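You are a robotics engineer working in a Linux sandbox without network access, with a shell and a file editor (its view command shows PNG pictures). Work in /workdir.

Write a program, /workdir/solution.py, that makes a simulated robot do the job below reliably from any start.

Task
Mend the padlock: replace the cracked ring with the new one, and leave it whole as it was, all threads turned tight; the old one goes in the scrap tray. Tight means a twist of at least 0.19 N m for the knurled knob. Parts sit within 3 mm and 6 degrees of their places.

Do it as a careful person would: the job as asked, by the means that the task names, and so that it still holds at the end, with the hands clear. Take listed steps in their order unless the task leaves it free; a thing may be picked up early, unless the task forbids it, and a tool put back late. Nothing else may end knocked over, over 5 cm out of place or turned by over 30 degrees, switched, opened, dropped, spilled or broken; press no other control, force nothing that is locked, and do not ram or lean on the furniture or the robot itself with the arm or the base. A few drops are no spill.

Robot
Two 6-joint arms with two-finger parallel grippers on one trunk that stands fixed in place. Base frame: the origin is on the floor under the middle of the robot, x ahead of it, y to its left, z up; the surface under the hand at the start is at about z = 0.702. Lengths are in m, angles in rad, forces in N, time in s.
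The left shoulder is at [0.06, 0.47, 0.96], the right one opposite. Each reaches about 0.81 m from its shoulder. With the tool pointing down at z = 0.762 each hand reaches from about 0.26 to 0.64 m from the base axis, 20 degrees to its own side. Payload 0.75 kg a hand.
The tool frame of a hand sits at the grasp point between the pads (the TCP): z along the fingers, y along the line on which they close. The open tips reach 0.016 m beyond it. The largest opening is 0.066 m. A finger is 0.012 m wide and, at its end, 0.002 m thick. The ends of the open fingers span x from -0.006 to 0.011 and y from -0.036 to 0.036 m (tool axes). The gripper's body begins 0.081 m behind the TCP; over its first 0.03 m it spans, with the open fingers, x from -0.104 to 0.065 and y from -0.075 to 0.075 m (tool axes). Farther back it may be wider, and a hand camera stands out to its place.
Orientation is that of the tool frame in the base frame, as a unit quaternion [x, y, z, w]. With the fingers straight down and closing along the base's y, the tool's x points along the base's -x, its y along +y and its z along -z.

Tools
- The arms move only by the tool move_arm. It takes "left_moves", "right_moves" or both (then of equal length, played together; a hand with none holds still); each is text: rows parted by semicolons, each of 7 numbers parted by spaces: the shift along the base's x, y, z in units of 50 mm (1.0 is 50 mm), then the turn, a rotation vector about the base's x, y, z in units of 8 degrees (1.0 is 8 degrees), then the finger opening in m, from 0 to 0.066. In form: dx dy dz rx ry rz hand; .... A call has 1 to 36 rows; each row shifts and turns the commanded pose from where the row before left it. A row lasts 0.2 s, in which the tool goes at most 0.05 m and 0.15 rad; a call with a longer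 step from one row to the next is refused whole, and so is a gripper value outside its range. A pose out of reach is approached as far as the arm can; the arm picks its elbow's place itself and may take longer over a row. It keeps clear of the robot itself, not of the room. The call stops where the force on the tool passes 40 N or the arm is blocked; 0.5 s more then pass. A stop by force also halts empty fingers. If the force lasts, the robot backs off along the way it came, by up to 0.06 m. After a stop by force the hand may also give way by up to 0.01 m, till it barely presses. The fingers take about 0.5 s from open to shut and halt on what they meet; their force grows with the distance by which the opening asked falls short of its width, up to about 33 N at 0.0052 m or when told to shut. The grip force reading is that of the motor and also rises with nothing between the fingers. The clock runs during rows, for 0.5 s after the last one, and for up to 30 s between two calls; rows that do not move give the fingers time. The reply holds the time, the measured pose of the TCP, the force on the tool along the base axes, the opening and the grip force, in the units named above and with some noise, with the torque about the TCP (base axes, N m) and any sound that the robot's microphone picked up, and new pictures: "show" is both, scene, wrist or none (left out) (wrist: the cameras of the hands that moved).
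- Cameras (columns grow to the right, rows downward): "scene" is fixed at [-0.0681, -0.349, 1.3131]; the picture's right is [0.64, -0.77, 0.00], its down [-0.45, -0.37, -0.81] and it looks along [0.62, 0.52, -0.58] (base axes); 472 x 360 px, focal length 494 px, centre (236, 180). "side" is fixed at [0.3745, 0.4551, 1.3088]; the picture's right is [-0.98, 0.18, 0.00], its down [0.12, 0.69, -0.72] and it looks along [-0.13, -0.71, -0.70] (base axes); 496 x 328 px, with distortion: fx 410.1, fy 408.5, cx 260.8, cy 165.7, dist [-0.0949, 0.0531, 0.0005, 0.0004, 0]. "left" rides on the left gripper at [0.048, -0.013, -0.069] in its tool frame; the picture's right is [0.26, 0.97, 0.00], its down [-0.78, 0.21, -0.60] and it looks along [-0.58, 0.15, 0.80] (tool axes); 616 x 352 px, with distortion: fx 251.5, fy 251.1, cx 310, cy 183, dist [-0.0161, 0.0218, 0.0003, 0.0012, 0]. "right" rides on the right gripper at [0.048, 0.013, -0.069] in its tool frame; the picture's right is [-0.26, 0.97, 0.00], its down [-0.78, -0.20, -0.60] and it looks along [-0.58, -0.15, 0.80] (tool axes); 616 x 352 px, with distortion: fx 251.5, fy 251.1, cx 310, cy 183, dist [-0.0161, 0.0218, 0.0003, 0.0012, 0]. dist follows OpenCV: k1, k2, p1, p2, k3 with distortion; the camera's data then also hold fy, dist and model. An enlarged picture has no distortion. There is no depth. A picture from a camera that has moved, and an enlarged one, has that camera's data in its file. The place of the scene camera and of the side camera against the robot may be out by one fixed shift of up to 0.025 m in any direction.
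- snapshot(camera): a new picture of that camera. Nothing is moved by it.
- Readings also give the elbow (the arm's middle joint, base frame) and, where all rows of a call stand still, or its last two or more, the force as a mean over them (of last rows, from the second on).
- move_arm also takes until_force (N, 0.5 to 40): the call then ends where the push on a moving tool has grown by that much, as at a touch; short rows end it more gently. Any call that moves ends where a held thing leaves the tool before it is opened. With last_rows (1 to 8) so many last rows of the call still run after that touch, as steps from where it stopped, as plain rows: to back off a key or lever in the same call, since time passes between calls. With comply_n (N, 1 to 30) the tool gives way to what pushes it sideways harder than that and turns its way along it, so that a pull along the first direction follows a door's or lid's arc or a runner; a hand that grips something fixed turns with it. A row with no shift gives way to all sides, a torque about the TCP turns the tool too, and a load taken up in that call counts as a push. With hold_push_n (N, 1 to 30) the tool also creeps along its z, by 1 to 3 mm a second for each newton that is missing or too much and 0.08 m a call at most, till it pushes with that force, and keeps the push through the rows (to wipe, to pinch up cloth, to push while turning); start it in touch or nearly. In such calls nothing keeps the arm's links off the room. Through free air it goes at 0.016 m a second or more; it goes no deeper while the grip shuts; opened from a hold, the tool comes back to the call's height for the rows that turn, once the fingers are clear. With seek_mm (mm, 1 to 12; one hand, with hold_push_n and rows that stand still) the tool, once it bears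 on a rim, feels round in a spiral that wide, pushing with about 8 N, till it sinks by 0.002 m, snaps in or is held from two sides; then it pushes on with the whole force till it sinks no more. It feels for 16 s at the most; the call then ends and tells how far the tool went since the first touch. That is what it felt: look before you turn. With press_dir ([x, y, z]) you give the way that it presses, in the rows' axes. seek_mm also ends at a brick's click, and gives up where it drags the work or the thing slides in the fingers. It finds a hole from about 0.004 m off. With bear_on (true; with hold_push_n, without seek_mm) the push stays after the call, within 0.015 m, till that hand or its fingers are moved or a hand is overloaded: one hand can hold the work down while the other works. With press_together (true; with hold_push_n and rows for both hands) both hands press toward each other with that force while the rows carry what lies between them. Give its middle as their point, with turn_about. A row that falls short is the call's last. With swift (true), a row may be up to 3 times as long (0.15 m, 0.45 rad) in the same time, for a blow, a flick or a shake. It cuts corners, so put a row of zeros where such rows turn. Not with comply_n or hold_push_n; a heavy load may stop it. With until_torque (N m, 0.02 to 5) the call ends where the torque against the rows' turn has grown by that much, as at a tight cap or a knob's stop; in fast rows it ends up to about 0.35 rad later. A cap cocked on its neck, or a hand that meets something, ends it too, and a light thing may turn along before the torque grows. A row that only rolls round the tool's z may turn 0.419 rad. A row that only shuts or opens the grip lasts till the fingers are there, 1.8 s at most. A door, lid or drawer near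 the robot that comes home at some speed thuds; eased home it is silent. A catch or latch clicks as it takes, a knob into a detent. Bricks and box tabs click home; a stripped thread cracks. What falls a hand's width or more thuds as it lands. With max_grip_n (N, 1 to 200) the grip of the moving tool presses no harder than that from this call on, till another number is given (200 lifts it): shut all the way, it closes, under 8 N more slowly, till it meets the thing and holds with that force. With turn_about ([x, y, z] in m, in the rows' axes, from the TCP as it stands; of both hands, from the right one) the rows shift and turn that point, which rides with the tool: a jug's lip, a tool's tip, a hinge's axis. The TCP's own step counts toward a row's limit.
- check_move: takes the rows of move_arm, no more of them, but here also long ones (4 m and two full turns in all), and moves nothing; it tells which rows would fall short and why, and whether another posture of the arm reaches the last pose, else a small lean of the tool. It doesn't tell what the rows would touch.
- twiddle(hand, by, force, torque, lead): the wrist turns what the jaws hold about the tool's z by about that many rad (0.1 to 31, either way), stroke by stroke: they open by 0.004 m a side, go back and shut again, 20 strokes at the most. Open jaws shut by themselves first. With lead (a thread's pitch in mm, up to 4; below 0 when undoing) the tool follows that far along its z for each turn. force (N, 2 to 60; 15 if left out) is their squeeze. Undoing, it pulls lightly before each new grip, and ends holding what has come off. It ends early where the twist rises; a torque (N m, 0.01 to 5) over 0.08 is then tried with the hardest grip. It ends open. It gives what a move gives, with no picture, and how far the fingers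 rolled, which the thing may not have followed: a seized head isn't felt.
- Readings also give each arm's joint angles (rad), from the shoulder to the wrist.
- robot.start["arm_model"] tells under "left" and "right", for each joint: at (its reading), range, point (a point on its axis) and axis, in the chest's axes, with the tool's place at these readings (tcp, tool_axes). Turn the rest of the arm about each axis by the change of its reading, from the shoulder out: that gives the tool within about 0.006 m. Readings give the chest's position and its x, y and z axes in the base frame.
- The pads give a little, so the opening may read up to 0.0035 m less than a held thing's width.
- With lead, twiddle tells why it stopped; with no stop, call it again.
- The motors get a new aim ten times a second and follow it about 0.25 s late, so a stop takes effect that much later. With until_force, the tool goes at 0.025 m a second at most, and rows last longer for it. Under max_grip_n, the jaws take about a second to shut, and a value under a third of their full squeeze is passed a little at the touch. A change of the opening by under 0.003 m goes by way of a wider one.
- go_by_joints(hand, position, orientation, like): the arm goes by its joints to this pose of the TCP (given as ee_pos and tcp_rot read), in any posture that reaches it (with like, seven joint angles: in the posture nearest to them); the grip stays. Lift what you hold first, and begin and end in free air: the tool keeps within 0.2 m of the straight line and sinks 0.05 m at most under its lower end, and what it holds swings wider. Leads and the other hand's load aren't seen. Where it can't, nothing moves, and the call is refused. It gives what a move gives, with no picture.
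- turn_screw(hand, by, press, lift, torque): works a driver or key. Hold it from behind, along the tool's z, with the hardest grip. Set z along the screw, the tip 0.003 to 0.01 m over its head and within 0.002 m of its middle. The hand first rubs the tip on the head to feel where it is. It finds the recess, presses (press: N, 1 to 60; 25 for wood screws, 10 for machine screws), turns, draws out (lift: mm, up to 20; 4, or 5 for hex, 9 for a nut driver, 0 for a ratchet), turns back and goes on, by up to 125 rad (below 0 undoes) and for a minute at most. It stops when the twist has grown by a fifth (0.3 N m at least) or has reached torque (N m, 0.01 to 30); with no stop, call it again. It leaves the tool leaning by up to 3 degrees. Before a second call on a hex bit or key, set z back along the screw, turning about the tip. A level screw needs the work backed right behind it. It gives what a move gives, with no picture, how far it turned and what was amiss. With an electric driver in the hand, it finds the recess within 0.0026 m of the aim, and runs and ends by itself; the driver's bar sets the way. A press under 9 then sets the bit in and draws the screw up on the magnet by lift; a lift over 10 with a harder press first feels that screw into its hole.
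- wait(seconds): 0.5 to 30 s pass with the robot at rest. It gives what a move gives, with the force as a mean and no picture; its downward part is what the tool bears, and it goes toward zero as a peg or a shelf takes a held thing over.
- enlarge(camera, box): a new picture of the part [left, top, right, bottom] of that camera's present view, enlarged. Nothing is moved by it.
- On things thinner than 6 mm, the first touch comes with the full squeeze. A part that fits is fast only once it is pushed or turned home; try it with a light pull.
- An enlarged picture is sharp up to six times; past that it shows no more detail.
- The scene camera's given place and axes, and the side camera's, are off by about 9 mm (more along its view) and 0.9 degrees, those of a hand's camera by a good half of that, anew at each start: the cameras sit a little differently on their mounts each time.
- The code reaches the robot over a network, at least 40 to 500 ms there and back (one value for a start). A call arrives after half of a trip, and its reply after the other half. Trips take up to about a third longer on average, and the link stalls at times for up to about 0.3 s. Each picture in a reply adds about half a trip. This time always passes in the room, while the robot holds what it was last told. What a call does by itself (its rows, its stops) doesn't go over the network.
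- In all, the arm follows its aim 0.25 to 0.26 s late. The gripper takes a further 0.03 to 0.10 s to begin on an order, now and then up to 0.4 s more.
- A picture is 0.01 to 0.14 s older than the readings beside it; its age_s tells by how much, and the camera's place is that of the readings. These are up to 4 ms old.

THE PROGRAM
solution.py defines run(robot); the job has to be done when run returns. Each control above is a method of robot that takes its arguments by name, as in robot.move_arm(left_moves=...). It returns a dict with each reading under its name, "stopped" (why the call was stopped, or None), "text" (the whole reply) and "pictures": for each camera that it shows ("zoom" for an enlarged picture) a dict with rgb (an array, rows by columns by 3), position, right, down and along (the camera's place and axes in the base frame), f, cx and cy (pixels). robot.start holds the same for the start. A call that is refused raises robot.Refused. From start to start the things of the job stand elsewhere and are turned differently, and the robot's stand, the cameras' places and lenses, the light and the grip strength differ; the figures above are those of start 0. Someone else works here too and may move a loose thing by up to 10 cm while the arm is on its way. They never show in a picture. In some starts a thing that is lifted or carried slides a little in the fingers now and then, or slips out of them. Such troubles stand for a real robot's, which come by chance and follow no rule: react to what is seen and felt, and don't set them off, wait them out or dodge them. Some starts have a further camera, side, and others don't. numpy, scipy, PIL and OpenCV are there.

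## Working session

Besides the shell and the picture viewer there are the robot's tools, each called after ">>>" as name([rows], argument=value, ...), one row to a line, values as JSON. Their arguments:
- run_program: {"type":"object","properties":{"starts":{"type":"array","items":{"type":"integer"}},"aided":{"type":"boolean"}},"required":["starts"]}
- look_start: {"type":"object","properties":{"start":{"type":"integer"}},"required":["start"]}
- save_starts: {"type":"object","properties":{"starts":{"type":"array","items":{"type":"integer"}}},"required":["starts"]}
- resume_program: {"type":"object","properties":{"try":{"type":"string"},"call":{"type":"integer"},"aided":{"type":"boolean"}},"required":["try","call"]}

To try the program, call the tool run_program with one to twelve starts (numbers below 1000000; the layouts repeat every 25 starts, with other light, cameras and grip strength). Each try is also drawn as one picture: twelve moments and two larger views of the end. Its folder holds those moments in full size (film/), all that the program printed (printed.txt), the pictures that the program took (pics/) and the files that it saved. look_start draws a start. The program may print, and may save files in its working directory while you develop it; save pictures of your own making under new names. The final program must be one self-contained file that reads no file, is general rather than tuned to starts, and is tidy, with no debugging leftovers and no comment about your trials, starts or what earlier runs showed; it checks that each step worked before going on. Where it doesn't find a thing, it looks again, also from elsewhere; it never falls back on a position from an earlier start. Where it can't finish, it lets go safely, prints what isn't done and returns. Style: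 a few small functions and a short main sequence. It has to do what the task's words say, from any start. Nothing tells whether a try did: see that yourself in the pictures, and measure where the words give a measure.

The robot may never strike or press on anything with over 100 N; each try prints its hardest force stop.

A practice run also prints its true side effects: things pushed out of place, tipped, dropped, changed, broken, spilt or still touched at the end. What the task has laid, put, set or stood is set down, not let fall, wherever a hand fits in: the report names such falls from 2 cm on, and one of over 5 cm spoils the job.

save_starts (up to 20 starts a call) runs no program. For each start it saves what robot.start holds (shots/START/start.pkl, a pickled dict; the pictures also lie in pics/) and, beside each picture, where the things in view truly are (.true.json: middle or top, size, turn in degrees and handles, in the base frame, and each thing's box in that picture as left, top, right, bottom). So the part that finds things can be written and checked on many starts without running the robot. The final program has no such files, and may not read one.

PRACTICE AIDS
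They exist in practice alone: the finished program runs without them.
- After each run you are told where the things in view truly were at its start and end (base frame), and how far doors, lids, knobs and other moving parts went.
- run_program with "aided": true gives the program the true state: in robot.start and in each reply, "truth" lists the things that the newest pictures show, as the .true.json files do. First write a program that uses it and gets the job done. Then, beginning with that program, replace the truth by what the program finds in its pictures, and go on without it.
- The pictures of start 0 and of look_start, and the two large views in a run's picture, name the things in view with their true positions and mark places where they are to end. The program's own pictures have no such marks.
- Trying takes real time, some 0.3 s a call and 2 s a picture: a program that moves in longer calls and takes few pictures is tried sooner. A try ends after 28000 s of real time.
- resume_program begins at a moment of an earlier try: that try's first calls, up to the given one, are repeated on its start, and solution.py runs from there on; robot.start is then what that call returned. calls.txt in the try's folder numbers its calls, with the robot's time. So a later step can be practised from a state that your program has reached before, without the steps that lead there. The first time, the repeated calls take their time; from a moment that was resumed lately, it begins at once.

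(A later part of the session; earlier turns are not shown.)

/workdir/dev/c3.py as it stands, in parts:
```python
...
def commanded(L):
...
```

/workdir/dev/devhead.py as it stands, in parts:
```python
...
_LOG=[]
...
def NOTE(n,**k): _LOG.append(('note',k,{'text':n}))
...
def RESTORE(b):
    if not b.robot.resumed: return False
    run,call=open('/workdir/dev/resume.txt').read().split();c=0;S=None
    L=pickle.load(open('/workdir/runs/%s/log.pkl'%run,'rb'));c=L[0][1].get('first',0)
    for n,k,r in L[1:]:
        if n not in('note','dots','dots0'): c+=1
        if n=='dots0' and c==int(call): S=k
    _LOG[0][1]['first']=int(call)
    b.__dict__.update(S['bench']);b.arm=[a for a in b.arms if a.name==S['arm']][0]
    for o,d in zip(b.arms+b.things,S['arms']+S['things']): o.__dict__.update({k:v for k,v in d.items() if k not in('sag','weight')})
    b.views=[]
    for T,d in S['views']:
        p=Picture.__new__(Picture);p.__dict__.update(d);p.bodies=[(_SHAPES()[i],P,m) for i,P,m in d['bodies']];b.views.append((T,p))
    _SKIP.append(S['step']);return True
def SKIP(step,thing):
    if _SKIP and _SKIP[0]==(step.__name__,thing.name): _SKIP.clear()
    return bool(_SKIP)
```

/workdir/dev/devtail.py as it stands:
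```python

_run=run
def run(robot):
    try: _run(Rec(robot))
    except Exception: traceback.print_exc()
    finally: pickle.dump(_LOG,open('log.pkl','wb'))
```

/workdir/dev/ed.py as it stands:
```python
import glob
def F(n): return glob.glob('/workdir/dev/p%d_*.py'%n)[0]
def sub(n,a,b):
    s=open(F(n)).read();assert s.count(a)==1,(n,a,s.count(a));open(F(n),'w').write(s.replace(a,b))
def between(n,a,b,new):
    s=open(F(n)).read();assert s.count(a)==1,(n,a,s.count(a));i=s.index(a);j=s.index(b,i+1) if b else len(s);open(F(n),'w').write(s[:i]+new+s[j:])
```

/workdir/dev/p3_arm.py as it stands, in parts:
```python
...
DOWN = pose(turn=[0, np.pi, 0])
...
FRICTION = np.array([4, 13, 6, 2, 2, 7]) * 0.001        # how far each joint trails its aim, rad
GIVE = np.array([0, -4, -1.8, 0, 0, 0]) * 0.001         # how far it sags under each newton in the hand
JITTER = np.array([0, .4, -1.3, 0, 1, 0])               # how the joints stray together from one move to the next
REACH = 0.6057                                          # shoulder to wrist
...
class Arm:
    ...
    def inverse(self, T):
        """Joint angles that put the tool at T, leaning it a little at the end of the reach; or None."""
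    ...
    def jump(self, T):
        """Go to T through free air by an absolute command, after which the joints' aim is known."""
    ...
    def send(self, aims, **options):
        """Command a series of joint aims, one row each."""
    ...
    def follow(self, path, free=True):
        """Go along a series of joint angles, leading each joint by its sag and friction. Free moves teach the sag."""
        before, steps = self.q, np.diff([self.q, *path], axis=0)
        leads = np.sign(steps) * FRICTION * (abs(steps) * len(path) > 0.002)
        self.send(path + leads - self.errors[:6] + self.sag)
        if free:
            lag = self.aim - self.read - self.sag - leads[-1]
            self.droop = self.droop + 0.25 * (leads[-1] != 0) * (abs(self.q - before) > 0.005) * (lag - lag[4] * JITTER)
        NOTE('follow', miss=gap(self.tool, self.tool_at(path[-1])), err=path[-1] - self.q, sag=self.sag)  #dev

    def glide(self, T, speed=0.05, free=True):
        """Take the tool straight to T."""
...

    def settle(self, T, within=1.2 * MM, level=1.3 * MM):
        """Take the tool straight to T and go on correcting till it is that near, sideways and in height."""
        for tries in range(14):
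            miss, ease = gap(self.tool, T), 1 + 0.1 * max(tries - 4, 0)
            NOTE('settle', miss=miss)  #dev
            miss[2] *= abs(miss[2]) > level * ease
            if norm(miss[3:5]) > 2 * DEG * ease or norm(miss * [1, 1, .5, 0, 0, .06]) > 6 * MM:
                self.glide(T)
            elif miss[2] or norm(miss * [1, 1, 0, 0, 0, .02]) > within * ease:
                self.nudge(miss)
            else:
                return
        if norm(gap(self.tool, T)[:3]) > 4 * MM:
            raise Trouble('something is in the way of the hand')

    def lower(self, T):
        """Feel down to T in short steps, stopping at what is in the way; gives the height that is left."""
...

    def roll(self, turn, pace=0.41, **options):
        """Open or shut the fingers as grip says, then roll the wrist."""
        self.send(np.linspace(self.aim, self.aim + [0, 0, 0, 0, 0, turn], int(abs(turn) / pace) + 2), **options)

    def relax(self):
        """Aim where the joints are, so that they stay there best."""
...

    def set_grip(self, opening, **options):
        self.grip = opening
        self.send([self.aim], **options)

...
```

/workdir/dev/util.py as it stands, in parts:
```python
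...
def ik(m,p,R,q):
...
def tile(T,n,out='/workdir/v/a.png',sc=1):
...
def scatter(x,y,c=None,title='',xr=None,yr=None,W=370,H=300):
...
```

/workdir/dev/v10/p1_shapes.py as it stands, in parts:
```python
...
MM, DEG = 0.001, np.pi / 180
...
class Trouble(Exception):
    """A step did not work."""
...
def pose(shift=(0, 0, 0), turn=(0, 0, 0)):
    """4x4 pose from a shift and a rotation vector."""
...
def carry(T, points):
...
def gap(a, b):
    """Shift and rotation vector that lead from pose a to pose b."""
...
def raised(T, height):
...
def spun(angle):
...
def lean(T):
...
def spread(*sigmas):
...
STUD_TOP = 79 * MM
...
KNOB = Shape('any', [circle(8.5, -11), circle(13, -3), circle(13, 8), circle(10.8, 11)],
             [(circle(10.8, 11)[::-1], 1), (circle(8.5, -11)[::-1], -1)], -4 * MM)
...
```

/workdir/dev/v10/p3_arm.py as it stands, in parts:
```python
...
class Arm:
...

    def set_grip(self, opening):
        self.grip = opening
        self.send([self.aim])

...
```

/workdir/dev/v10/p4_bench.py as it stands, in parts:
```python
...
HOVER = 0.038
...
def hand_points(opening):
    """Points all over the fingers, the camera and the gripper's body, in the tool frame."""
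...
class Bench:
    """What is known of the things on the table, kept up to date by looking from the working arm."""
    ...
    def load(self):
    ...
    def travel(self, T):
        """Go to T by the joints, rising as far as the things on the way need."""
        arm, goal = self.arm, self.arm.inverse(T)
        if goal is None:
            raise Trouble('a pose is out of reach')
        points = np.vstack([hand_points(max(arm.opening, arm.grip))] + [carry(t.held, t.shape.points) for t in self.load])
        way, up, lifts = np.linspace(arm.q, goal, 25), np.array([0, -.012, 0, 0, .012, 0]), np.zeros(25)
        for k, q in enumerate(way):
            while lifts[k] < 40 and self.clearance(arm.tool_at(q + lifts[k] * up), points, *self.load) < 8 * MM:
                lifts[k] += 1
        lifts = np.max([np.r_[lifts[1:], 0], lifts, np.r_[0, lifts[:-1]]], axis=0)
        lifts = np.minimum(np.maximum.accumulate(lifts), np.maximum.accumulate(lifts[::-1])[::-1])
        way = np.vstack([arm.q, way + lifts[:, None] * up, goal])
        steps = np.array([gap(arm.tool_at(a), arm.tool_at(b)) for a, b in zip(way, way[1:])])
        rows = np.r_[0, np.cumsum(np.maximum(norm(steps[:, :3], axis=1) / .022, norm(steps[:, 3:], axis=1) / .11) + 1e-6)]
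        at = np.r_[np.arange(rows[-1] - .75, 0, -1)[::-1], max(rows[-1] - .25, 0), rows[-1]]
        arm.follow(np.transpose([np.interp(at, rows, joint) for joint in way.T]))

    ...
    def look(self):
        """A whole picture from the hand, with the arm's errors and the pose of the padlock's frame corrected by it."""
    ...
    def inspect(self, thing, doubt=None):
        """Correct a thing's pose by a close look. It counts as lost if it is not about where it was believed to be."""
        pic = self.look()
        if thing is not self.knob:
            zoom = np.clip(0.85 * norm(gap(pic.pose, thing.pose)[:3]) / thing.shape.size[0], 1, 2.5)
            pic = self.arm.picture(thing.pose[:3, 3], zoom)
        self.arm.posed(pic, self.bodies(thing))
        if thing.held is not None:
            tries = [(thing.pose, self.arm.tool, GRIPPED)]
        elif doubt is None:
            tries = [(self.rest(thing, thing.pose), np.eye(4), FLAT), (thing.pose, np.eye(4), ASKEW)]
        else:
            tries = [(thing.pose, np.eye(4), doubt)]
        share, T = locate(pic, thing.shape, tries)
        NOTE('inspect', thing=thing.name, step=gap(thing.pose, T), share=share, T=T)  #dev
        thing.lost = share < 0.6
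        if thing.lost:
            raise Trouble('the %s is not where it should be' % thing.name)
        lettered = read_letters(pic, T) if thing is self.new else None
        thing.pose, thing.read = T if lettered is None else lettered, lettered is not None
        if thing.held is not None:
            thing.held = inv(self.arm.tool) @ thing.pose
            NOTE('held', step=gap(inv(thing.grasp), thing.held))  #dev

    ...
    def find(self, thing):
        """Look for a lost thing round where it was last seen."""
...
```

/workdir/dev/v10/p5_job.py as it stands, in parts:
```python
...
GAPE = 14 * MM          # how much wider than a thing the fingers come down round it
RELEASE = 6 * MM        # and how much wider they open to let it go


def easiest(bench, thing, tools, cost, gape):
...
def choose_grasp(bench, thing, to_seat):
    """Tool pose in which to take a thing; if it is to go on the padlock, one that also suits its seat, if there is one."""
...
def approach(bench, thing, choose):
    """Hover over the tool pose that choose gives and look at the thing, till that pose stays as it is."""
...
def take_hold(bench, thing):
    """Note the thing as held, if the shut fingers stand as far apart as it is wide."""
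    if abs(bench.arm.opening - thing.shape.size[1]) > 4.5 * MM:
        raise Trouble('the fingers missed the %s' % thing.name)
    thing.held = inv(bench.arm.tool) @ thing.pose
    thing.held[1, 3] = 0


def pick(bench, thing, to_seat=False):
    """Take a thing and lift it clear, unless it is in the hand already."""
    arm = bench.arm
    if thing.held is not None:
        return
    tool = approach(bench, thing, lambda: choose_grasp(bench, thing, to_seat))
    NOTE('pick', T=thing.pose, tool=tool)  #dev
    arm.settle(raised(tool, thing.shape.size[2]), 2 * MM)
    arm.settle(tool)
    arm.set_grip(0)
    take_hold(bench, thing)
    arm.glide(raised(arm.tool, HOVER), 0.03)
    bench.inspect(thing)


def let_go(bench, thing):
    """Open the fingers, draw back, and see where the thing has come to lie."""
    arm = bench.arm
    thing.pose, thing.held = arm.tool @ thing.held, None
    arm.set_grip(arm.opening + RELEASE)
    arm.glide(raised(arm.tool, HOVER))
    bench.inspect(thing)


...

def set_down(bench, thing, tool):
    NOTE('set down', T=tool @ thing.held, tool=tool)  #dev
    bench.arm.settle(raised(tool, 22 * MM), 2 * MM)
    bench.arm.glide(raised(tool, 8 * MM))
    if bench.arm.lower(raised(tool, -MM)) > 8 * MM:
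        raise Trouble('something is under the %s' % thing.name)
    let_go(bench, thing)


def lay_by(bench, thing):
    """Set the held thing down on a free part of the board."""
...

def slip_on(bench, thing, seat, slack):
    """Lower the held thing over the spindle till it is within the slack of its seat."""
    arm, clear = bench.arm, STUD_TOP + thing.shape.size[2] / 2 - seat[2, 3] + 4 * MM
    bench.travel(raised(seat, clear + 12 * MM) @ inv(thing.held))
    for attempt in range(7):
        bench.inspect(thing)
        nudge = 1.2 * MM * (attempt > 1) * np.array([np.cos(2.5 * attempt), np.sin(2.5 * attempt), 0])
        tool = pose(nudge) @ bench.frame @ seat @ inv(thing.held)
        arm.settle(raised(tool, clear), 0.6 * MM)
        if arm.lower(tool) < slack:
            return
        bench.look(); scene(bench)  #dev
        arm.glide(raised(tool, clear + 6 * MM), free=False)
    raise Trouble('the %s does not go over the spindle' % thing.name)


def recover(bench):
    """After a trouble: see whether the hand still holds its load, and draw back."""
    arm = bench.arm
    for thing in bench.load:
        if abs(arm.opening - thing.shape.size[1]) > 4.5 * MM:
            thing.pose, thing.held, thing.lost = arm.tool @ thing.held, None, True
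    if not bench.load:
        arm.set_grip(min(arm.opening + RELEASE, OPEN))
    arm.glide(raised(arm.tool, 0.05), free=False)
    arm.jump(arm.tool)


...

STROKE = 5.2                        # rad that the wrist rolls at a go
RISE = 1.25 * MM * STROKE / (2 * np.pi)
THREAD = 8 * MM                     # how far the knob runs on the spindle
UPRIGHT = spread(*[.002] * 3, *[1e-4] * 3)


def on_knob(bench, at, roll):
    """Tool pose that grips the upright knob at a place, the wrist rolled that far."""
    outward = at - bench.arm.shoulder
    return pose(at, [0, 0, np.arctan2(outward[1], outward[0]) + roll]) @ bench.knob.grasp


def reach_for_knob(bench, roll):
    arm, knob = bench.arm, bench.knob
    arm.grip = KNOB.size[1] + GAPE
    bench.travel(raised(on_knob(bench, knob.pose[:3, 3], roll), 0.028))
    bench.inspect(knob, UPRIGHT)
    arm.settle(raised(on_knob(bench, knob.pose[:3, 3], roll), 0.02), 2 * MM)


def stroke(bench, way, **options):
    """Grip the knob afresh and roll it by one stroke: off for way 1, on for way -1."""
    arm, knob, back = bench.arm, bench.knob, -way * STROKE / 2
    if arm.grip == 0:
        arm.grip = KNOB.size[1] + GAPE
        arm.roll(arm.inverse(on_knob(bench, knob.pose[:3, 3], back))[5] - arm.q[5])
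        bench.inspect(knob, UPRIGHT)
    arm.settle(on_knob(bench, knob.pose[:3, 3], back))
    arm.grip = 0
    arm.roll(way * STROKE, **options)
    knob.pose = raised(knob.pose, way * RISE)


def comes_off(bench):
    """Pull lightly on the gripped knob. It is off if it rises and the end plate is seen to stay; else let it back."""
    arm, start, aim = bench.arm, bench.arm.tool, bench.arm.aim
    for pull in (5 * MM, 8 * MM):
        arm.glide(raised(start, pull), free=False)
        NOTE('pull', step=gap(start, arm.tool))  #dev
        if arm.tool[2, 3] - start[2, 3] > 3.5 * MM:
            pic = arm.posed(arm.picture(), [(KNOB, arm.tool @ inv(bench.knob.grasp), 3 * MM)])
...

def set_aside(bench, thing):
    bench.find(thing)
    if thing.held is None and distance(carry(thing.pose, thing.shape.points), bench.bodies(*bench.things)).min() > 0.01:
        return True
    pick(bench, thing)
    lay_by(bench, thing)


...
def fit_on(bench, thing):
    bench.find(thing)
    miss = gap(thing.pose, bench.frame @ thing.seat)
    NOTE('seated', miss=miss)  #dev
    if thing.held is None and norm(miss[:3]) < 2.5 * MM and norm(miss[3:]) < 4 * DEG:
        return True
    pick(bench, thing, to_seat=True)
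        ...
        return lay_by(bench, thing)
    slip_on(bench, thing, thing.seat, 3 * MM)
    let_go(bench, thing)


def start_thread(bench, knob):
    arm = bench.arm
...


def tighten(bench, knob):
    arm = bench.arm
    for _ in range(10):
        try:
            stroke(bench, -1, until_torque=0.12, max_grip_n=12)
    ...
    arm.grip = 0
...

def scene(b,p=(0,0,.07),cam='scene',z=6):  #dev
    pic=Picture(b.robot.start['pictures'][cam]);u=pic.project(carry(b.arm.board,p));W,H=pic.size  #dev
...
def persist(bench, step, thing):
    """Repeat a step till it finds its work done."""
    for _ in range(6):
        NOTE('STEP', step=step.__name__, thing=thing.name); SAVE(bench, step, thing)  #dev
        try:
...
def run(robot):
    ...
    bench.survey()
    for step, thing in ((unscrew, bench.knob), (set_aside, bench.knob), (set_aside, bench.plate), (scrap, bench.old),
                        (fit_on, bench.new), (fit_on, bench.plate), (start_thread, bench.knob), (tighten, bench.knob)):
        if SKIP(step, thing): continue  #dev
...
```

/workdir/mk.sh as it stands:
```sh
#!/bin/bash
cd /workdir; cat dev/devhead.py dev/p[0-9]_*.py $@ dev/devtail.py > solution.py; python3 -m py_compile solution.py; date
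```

```bash
cd /workdir && python3 dev/log.py 16.20 -q | grep -v '#' | cut -c1-400 | head; cat > /tmp/a.py <<'E'
import sys;sys.path.insert(0,'/workdir/dev')
from c3 import *
np.set_printoptions(precision=0,formatter={'float':lambda v:'%4.0f'%v})
def lags(L):
    C=commanded(L);out=[]
    h=[ 'left' if 'left_moves' in k else 'right' for n,k,r in L if n=='move_arm'][-1];m=L[0][2]['arm_model'][h]
    for (T0,q0,r0),(T,q,r) in zip(C,C[1:]):
        a=ik(m,T[:3,3],T[:3,:3],q);out.append((a-q,q-q0,q,a))
    return np.array(out)
A=[e for e in load('10.20') if e[0] not in('note','dots')][:8]
T=[]
for L in (A+load('16.20')[1:],load('10.20'),load('10.3')):
    O=lags(L);n=np.arange(len(O))
    T+=[scatter(O[:,3,2],O[:,0,4]*1e3,n/len(O),'lag5 vs aim3',yr=(-30,40)),scatter(O[:,3,5],O[:,0,4]*1e3,n/len(O),'lag5 vs aim6',yr=(-30,40)),scatter(n,O[:,0,4]*1e3,(O[:,3,5]+3)/6,'lag5 vs n',yr=(-30,40)),scatter(O[:,3,5],O[:,0,3]*1e3,n/len(O),'lag4 vs aim6',yr=(-30,40))]
tile(T,4)
E
python3 /tmp/a.py
```

```text
(no output)
```

View /workdir/v/a.png

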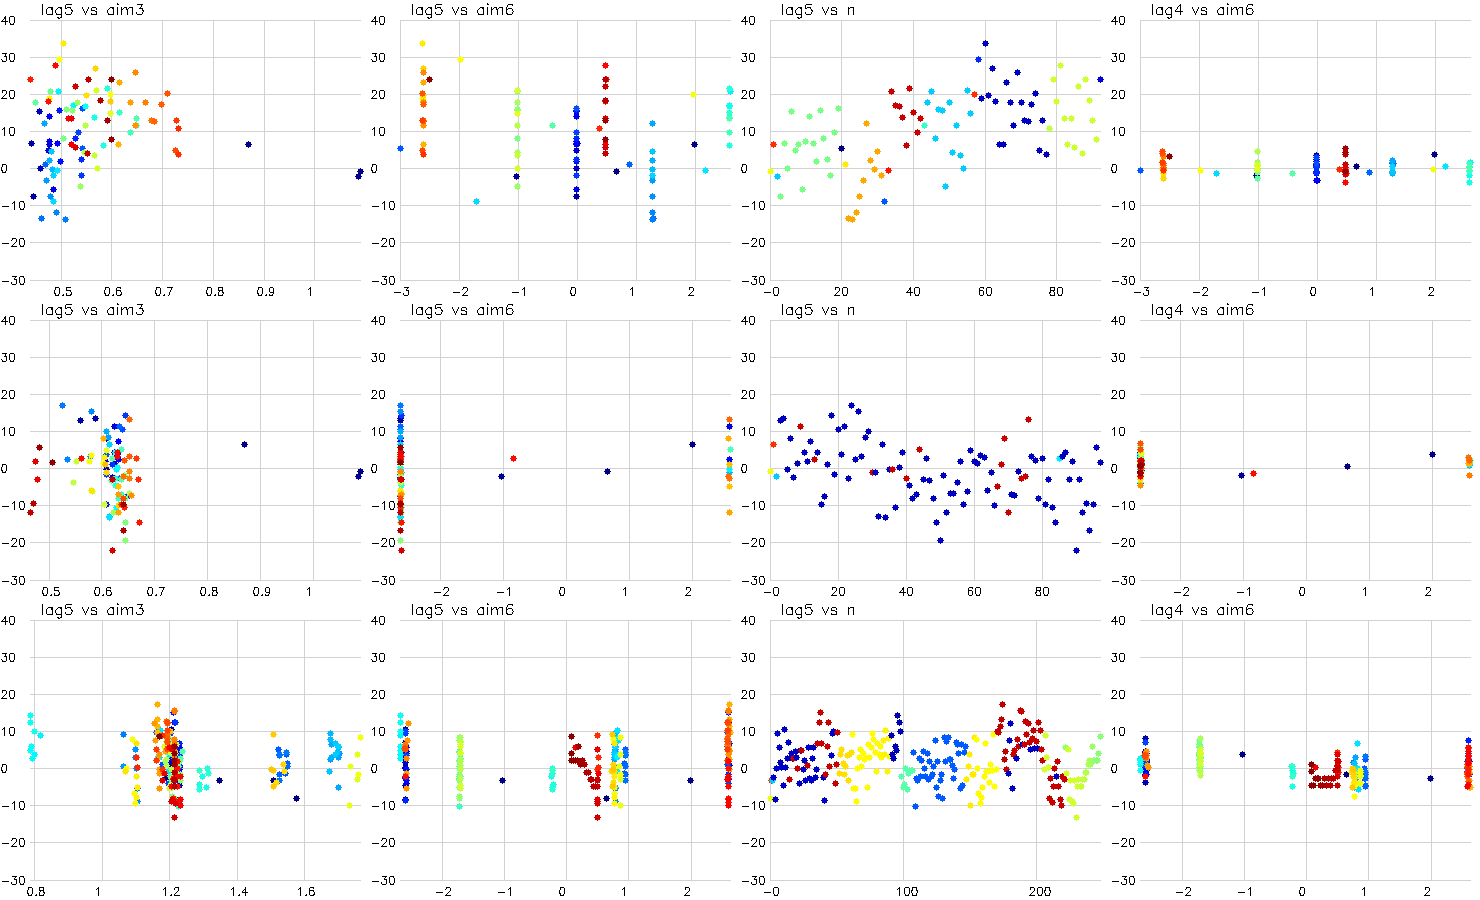

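```bash
cd /workdir && cat > /tmp/e.py <<'E'
exec(open('dev/ed.py').read())
between(3,"        before, steps = self.q","        NOTE('follow'",'''        steps = np.diff([self.q, *path], axis=0)
        leads = np.sign(steps) * FRICTION * (abs(steps) * len(path) > 0.002)
        self.send(path + leads - self.errors[:6] + self.sag)
        if free:
            lag = self.aim - self.read - self.sag
            self.droop = self.droop + 0.25 * (lag - np.clip(lag - (lag - leads[-1])[4] * JITTER, -FRICTION, FRICTION))
''')
sub(3,"[0, .4, -1.3, 0, 1, 0]","[0, .6, -1.3, 0, 1, 0]")
E
python3 /tmp/e.py; cat > dev/x4.py <<'E'
def run(robot):
    b=Bench(robot);RESTORE(b);a=b.arm;f=open('out.txt','w')
    np.set_printoptions(precision=0,suppress=True,linewidth=200)
    g=lambda name,n:' '.join('%.1f/%.0f'%(norm(k['miss'][:2])*1e3,k['miss'][2]*1e3) for m,k,r in _LOG[n:] if r['text']==name)
    for i,roll in enumerate((0,1.3,2.6,-1.,-2.6,.5)*2):
        T=raised(on_knob(b,b.knob.pose[:3,3],roll),0.025)
        b.travel(raised(T,.02))
        if i>5: a.droop=a.droop-a.droop[4]*JITTER;a.jump(raised(T,.02))
        n=len(_LOG)
        a.settle(raised(T,.012),.6*MM,2.5*MM)
        print('settle',g('settle',n),end='',file=f);n=len(_LOG)
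        a.lower(T)
        print(' | lower',g('lower',n),gap(a.tool,T)[3:]/DEG,end='',file=f)
        t=a.tool;a.relax();a.roll(-np.sign(a.q[5])*3);print(' roll',gap(t,a.tool)[:3]*1e3,'sag',a.sag*1e3,file=f)
    f.close()
E
./mk.sh dev/x4.py
```

```text
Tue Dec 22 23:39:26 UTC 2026
```

>>> resume_program(try="010_start20", call=7, aided=true)

```text
start 20: the program ran to its end; ended at 214 s after 137 calls; force stops 0; side effects: none; picture: runs/017_start20/film.png
truly, at the start (base frame, m): letter ring middle [0.475, 0.05, 0.73], turned -90.0 degrees; letter ring middle [0.475, 0.05, 0.742], turned -90.0 degrees; letter ring middle [0.475, 0.05, 0.754], turned -90.0 degrees; new ring middle [0.482, 0.226, 0.715], turned -139.0 degrees; end plate middle [0.494, 0.05, 0.777], turned -90.0 degrees; knurled knob middle [0.475, 0.05, 0.792], turned -90.0 degrees; cracked ring middle [0.475, 0.05, 0.766], turned -90.0 degrees; scrap top [0.475, -0.065, 0.716], turned -90.0 degrees; padlock frame middle [0.494, 0.05, 0.751], turned -90.0 degrees; mending board middle [0.475, 0.05, 0.711], turned -90.0 degrees; scrap tray middle [0.475, -0.065, 0.723], turned -90.0 degrees
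truly, at the end (base frame, m): letter ring middle [0.475, 0.05, 0.73], turned -90.0 degrees; letter ring middle [0.475, 0.05, 0.742], turned -90.0 degrees; letter ring middle [0.475, 0.05, 0.754], turned -90.0 degrees; new ring middle [0.482, 0.226, 0.715], turned -139.0 degrees; end plate middle [0.494, 0.05, 0.777], turned -90.0 degrees; knurled knob middle [0.475, 0.05, 0.792], turned -90.0 degrees; cracked ring middle [0.475, 0.05, 0.766], turned -90.0 degrees; scrap top [0.475, -0.065, 0.716], turned -90.0 degrees; padlock frame middle [0.494, 0.05, 0.751], turned -90.0 degrees; mending board middle [0.475, 0.05, 0.711], turned -90.0 degrees; scrap tray middle [0.475, -0.065, 0.723], turned -90.0 degrees; striped rag middle [0.87, 0.17, 0.956], its own corners [[0.837, 0.352, 0.942], [0.798, 0.044, 0.942], [0.966, 0.057, 0.942], [0.984, 0.244, 0.942]], 60% lying open; large screwdriver middle [0.841, -0.085, 0.955], turned 96.0 degrees
```

```bash
cd /workdir && cat runs/017*/out.txt runs/017*/printed.txt
```

```text
settle 1.2/-7 1.1/-0 1.3/-0 0.5/-0 | lower 0.9/3 0.4/1 0.5/0 0.7/1 [-0. -0. -0.] roll [ 1. -1.  0.] sag [  0. -21.  -9.   1.  -1.  -0.]
settle 1.8/-0 0.6/-0 0.2/-0 | lower 0.6/-1 0.1/1 0.7/0 1.3/4 [-1. -1.  0.] roll [-1.  0. -0.] sag [  0. -20. -15.   1.   4.  -0.]
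settle 0.6/-10 0.4/-3 0.9/0 1.2/0 0.3/0 | lower 0.6/1 0.3/1 0.2/-1 [-0. -0.  0.] roll [-0. -1.  0.] sag [  0. -20. -10.   1.  -1.   1.]
settle 1.5/-9 1.4/0 1.3/4 1.1/3 1.1/0 1.4/7 2.2/3 0.7/0 | lower 0.2/-0 0.1/-0 0.5/-1 1.7/-4 [ 1.  0. -0.] roll [ 1. -0.  1.] sag [  0. -22. -15.  -1.   2.  -0.]
settle 1.0/-12 0.6/-0 | lower 1.2/-1 1.2/-4 1.2/-4 1.0/-2 [-0. -0. -0.] roll [-1.  0. -2.] sag [  0. -22. -14.   0.   0.  -0.]
settle 1.1/-8 1.2/-5 0.9/0 0.7/-0 0.7/-0 0.9/0 1.3/0 0.6/0 | lower 1.1/-2 0.4/-1 0.5/-1 [0. 0. 0.] roll [ 1. -0.  3.] sag [  0. -16. -25.  -0.   7.   1.]
settle 0.4/-9 3.1/-3 1.8/4 1.4/-0 0.6/-3 0.2/0 | lower 1.9/-1 1.4/2 0.8/1 [-1. -1. -0.] roll [ 1. -0.  0.] sag [  0. -22. -13.   0.  -2.   1.]
settle 0.5/-9 0.6/0 0.9/-3 0.7/0 0.5/4 1.2/-4 1.1/0 0.1/-0 | lower 2.6/-2 0.6/1 1.4/-2 0.4/2 [-1. -1. -0.] roll [ 1. -1.  2.] sag [  0. -24.  -9.   0.  -4.   1.]
settle 0.5/-9 1.4/-0 0.3/-0 | lower 0.4/0 1.3/-1 0.1/2 0.3/1 [-1. -1. -0.] roll [-1.  0. -4.] sag [  0. -22. -13.   0.  -1.   0.]
settle 0.8/-11 0.3/0 | lower 0.2/2 0.9/0 1.0/2 [-0. -1. -0.] roll [ 0. -1.  1.] sag [  0. -23. -12.   1.  -1.   0.]
settle 0.5/-8 0.7/-0 1.2/-5 1.0/3 0.6/0 0.9/-5 1.6/-0 0.3/-0 | lower 1.0/-0 0.5/1 1.3/-2 0.8/1 [-1. -1. -0.] roll [ 0. -1.  1.] sag [  0. -24. -11.   1.  -1.  -1.]
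settle 1.4/-8 0.3/-0 | lower 0.5/3 0.6/2 0.3/0 2.1/-2 [-0.  0. -0.] roll [-1.  0. -3.] sag [  0. -24. -11.   1.  -1.   1.]
```

```bash
cd /workdir && cat > /tmp/e.py <<'E'
exec(open('dev/ed.py').read())
between(3,"    def roll(self","    def set_grip",'''    def roll(self, turn, pace=0.41, pressing=False, **options):
        """Open or shut the fingers as grip says, then roll the wrist, with the other joints at ease unless pressing."""
        aim = self.aim if pressing else self.read + self.sag
        self.send([self.aim, *np.linspace(aim, aim + [0, 0, 0, 0, 0, turn], int(abs(turn) / pace) + 2)], **options)

''')
sub(3,"""    def set_grip(self, opening, **options):
        self.grip = opening
        self.send([self.aim], **options)""","""    def set_grip(self, opening):
        self.grip, self.burden = opening, 0
        self.send([self.aim], max_grip_n=200)""")
sub(3,"within=1.2 * MM, level=1.3 * MM","within=1.2 * MM, level=2.5 * MM")
sub(4,"thing.lost = share < 0.6","thing.lost = share < (0.6 if doubt is None else 0.5)")
sub(5,"    thing.held[1, 3] = 0\n","    thing.held[1, 3], bench.arm.burden = 0, PLATE_WEIGHT * (thing is bench.plate)\n")
sub(5,"RELEASE = 6 * MM        # and how much wider they open to let it go\n","RELEASE = 6 * MM        # and how much wider they open to let it go\nPLATE_WEIGHT = 1.7      # N\n")
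between(5,"def pick(bench","def let_go",'''def lift(bench, thing):
    bench.arm.glide(raised(bench.arm.tool, HOVER), 0.03)
    NOTE('lifted', pull=bench.arm.pull)  #dev
    bench.inspect(thing)


def pick(bench, thing, to_seat=False):
    """Take a thing and lift it clear, unless it is in the hand already."""
    if thing.held is None:
        tool = approach(bench, thing, lambda: choose_grasp(bench, thing, to_seat))
        NOTE('pick', T=thing.pose, tool=tool)  #dev
        bench.arm.settle(raised(tool, thing.shape.size[2] + 3 * MM), 2 * MM)
        bench.arm.settle(tool, level=1.3 * MM)
        bench.arm.set_grip(0)
        take_hold(bench, thing)
        lift(bench, thing)


''')
sub(5,"""    bench.arm.settle(raised(tool, 22 * MM), 2 * MM)
    bench.arm.glide(raised(tool, 8 * MM))
""","""    bench.arm.settle(raised(tool, 22 * MM), 2 * MM, 4 * MM)
    bench.arm.glide(raised(tool, 8 * MM))
""")
between(5,"def slip_on(","def recover",'''def slip_on(bench, thing, seat):
    """Lower the held thing over the spindle to its seat, feeling round in a spiral where it bears on something."""
    arm, left = bench.arm, STUD_TOP + thing.shape.size[2] / 2 - seat[2, 3] + MM
    bench.travel(raised(seat, left + 16 * MM) @ inv(thing.held))
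    bench.inspect(thing)
    for k in range(6):
        tool = pose(0.3 * MM * k * spun(2.4 * k)[:3, 0]) @ bench.frame @ seat @ inv(thing.held)
        arm.settle(raised(tool, left + 3.5 * MM), 0.7 * MM)
        left = arm.lower(tool)
        if left < 3 * MM:
            return
    bench.look(); scene(bench)  #dev
    raise Trouble('the %s does not go over the spindle' % thing.name)


''')
between(5,"STROKE = 5.2","def set_aside",'''STROKE = 5.2                        # rad that the wrist rolls at a go
RISE = 1.25 * MM * STROKE / (2 * np.pi)
THREAD = 8 * MM                     # how far the knob runs on the spindle
TIGHT = 0.19 + 0.1                  # N m, with what the wrist's friction adds to the reading
UPRIGHT = spread(*[.002] * 3, *[1e-4] * 3)


def on_spindle(knob):
    return knob.held is None and norm(gap(knob.pose, raised(knob.seat, THREAD / 2))[:3]) < THREAD and lean(knob.pose) < 0.2


def on_knob(bench, at, roll):
    """Tool pose that grips the upright knob at a place, the wrist rolled that far."""
    outward = at - bench.arm.shoulder
    return pose(at, [0, 0, np.arctan2(outward[1], outward[0]) + roll]) @ bench.knob.grasp


def reach_for_knob(bench, roll):
    """Bring the open fingers round the knob on the spindle, from afar or from the last grip."""
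    arm, knob = bench.arm, bench.knob
    gripping, arm.grip, knob.pose = arm.grip == 0, KNOB.size[1] + GAPE, pose(knob.pose[:3, 3])
    if gripping:
        arm.roll(arm.inverse(on_knob(bench, knob.pose[:3, 3], roll))[5] - arm.q[5])
    else:
        bench.travel(raised(on_knob(bench, knob.pose[:3, 3], roll), 0.03))
    bench.inspect(knob, UPRIGHT)
    for height in (0.02, 0)[gripping:]:
        arm.settle(raised(on_knob(bench, knob.pose[:3, 3], roll), height), 1.2 * MM + height / 20, 2 * MM + height / 10)


def stroke(bench, way, **options):
    """Grip the knob afresh and roll it by one stroke: off for way 1, on for way -1."""
    reach_for_knob(bench, -way * STROKE / 2)
    bench.arm.grip = 0
    bench.arm.roll(way * STROKE, **options)
    bench.knob.pose = raised(bench.knob.pose, way * RISE)


def comes_off(arm):
    """Pull lightly on the gripped knob; if the padlock's weight hangs on it, let it back."""
    start, aim = arm.tool, arm.aim
    for height in (5 * MM, 9 * MM):
        arm.glide(raised(start, height), free=False)
        NOTE('pull', step=gap(start, arm.tool), pull=arm.pull)  #dev
        if arm.pull > 4.6:
            arm.send(np.linspace(arm.aim, aim, 3))
            return False
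    return True


def unscrew(bench, knob):
    for _ in range(12):
        stroke(bench, 1, max_grip_n=200)
        hold = inv(bench.arm.tool) @ knob.pose
        if knob.pose[2, 3] - knob.seat[2, 3] > THREAD - 1.5 * RISE and comes_off(bench.arm):
            knob.pose = bench.arm.tool @ hold
            take_hold(bench, knob)
            return lift(bench, knob)
    raise Trouble('the knob does not come off')


def start_thread(bench, knob):
    pick(bench, knob)
    if knob.lost or lean(knob.held) < 175 * DEG or abs(knob.held[0, 3] - MM) > 2.5 * MM:
        return lay_by(bench, knob)
    knob.held = pose(knob.held[:3, 3]) @ DOWN
    slip_on(bench, knob, on_knob(bench, knob.seat[:3, 3] + [0, 0, THREAD], STROKE / 2) @ inv(knob.grasp))
    bench.arm.roll(-STROKE, pressing=True)
    knob.pose = bench.arm.tool @ knob.held
    NOTE('started', T=knob.pose)  #dev
    if not comes_off(bench.arm):
        knob.held = None


def run_down(bench, knob):
    """Turn the knob on with a light grip, slowly near its seat, till it bears."""
    for _ in range(11):
        left = knob.pose[2, 3] - knob.seat[2, 3]
        stroke(bench, -1, pace=0.41 if left > 2 * RISE else 0.15, until_torque=0.11, max_grip_n=15)
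        if bench.arm.stopped:
            return


def tighten(bench):
    """Twist the knob on in small steps with the full grip; gives the largest twist that two readings in a row showed."""
    arm, twists = bench.arm, [0, 0]
    reach_for_knob(bench, 0.5)
    arm.set_grip(0)
    while len(twists) < 30 and min(twists[-2:]) < TIGHT + 0.02:
        arm.send([arm.aim - [0, 0, 0, 0, 0, .02]] * 2)
        twists.append(arm.twist)
    NOTE('twists', twists=twists)  #dev
    arm.set_grip(KNOB.size[1] + GAPE)
    arm.glide(raised(arm.tool, HOVER), free=False)
    return np.minimum(twists[1:], twists[:-1]).max()


# ---------------------------------------------------------------- the steps; each is repeated till it sees its work done

''')
sub(5,"""        return True
    pick(bench, thing)
    lay_by(bench, thing)""","""        return True
    if thing is bench.knob and on_spindle(thing):
        unscrew(bench, thing)
    pick(bench, thing)
    lay_by(bench, thing)""")
sub(5,"slip_on(bench, thing, thing.seat, 3 * MM)","slip_on(bench, thing, thing.seat)")
sub(5,"    scene(bench)  #dev\n    set_down","    set_down")
s=open(F(5)).read();i=s.rindex("def start_thread(");j=s.index("def scene(")
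open(F(5),'w').write(s[:i]+'''def screw_on(bench, knob):
    bench.find(knob)
    if not on_spindle(knob):
        return start_thread(bench, knob)
    run_down(bench, knob)
    twist = tighten(bench)
    bench.inspect(knob, UPRIGHT)
    return twist >= TIGHT and norm(gap(knob.pose, bench.frame @ knob.seat)[:3]) < 2.5 * MM


'''+s[j:])
sub(5,"""((unscrew, bench.knob), (set_aside, bench.knob), (set_aside, bench.plate), (scrap, bench.old),
                        (fit_on, bench.new), (fit_on, bench.plate), (start_thread, bench.knob), (tighten, bench.knob)):""","""((set_aside, bench.knob), (set_aside, bench.plate), (scrap, bench.old),
                        (fit_on, bench.new), (fit_on, bench.plate), (screw_on, bench.knob)):""")
sub(5,"for _ in range(6):\n        NOTE('STEP'","for _ in range(10):\n        NOTE('STEP'")
sub(4,"""        points = np.vstack([hand_points(max(arm.opening, arm.grip))] + [carry(t.held, t.shape.points) for t in self.load])
""","""        loads = [carry(t.held, t.shape.points * [k, k, 1.5]) for t in self.load for k in (.2, .6, 1)]
        points = np.vstack([hand_points(max(arm.opening, arm.grip))] + loads)
""")
E
python3 /tmp/e.py; ./mk.sh
```

```text
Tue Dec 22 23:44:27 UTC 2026
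```

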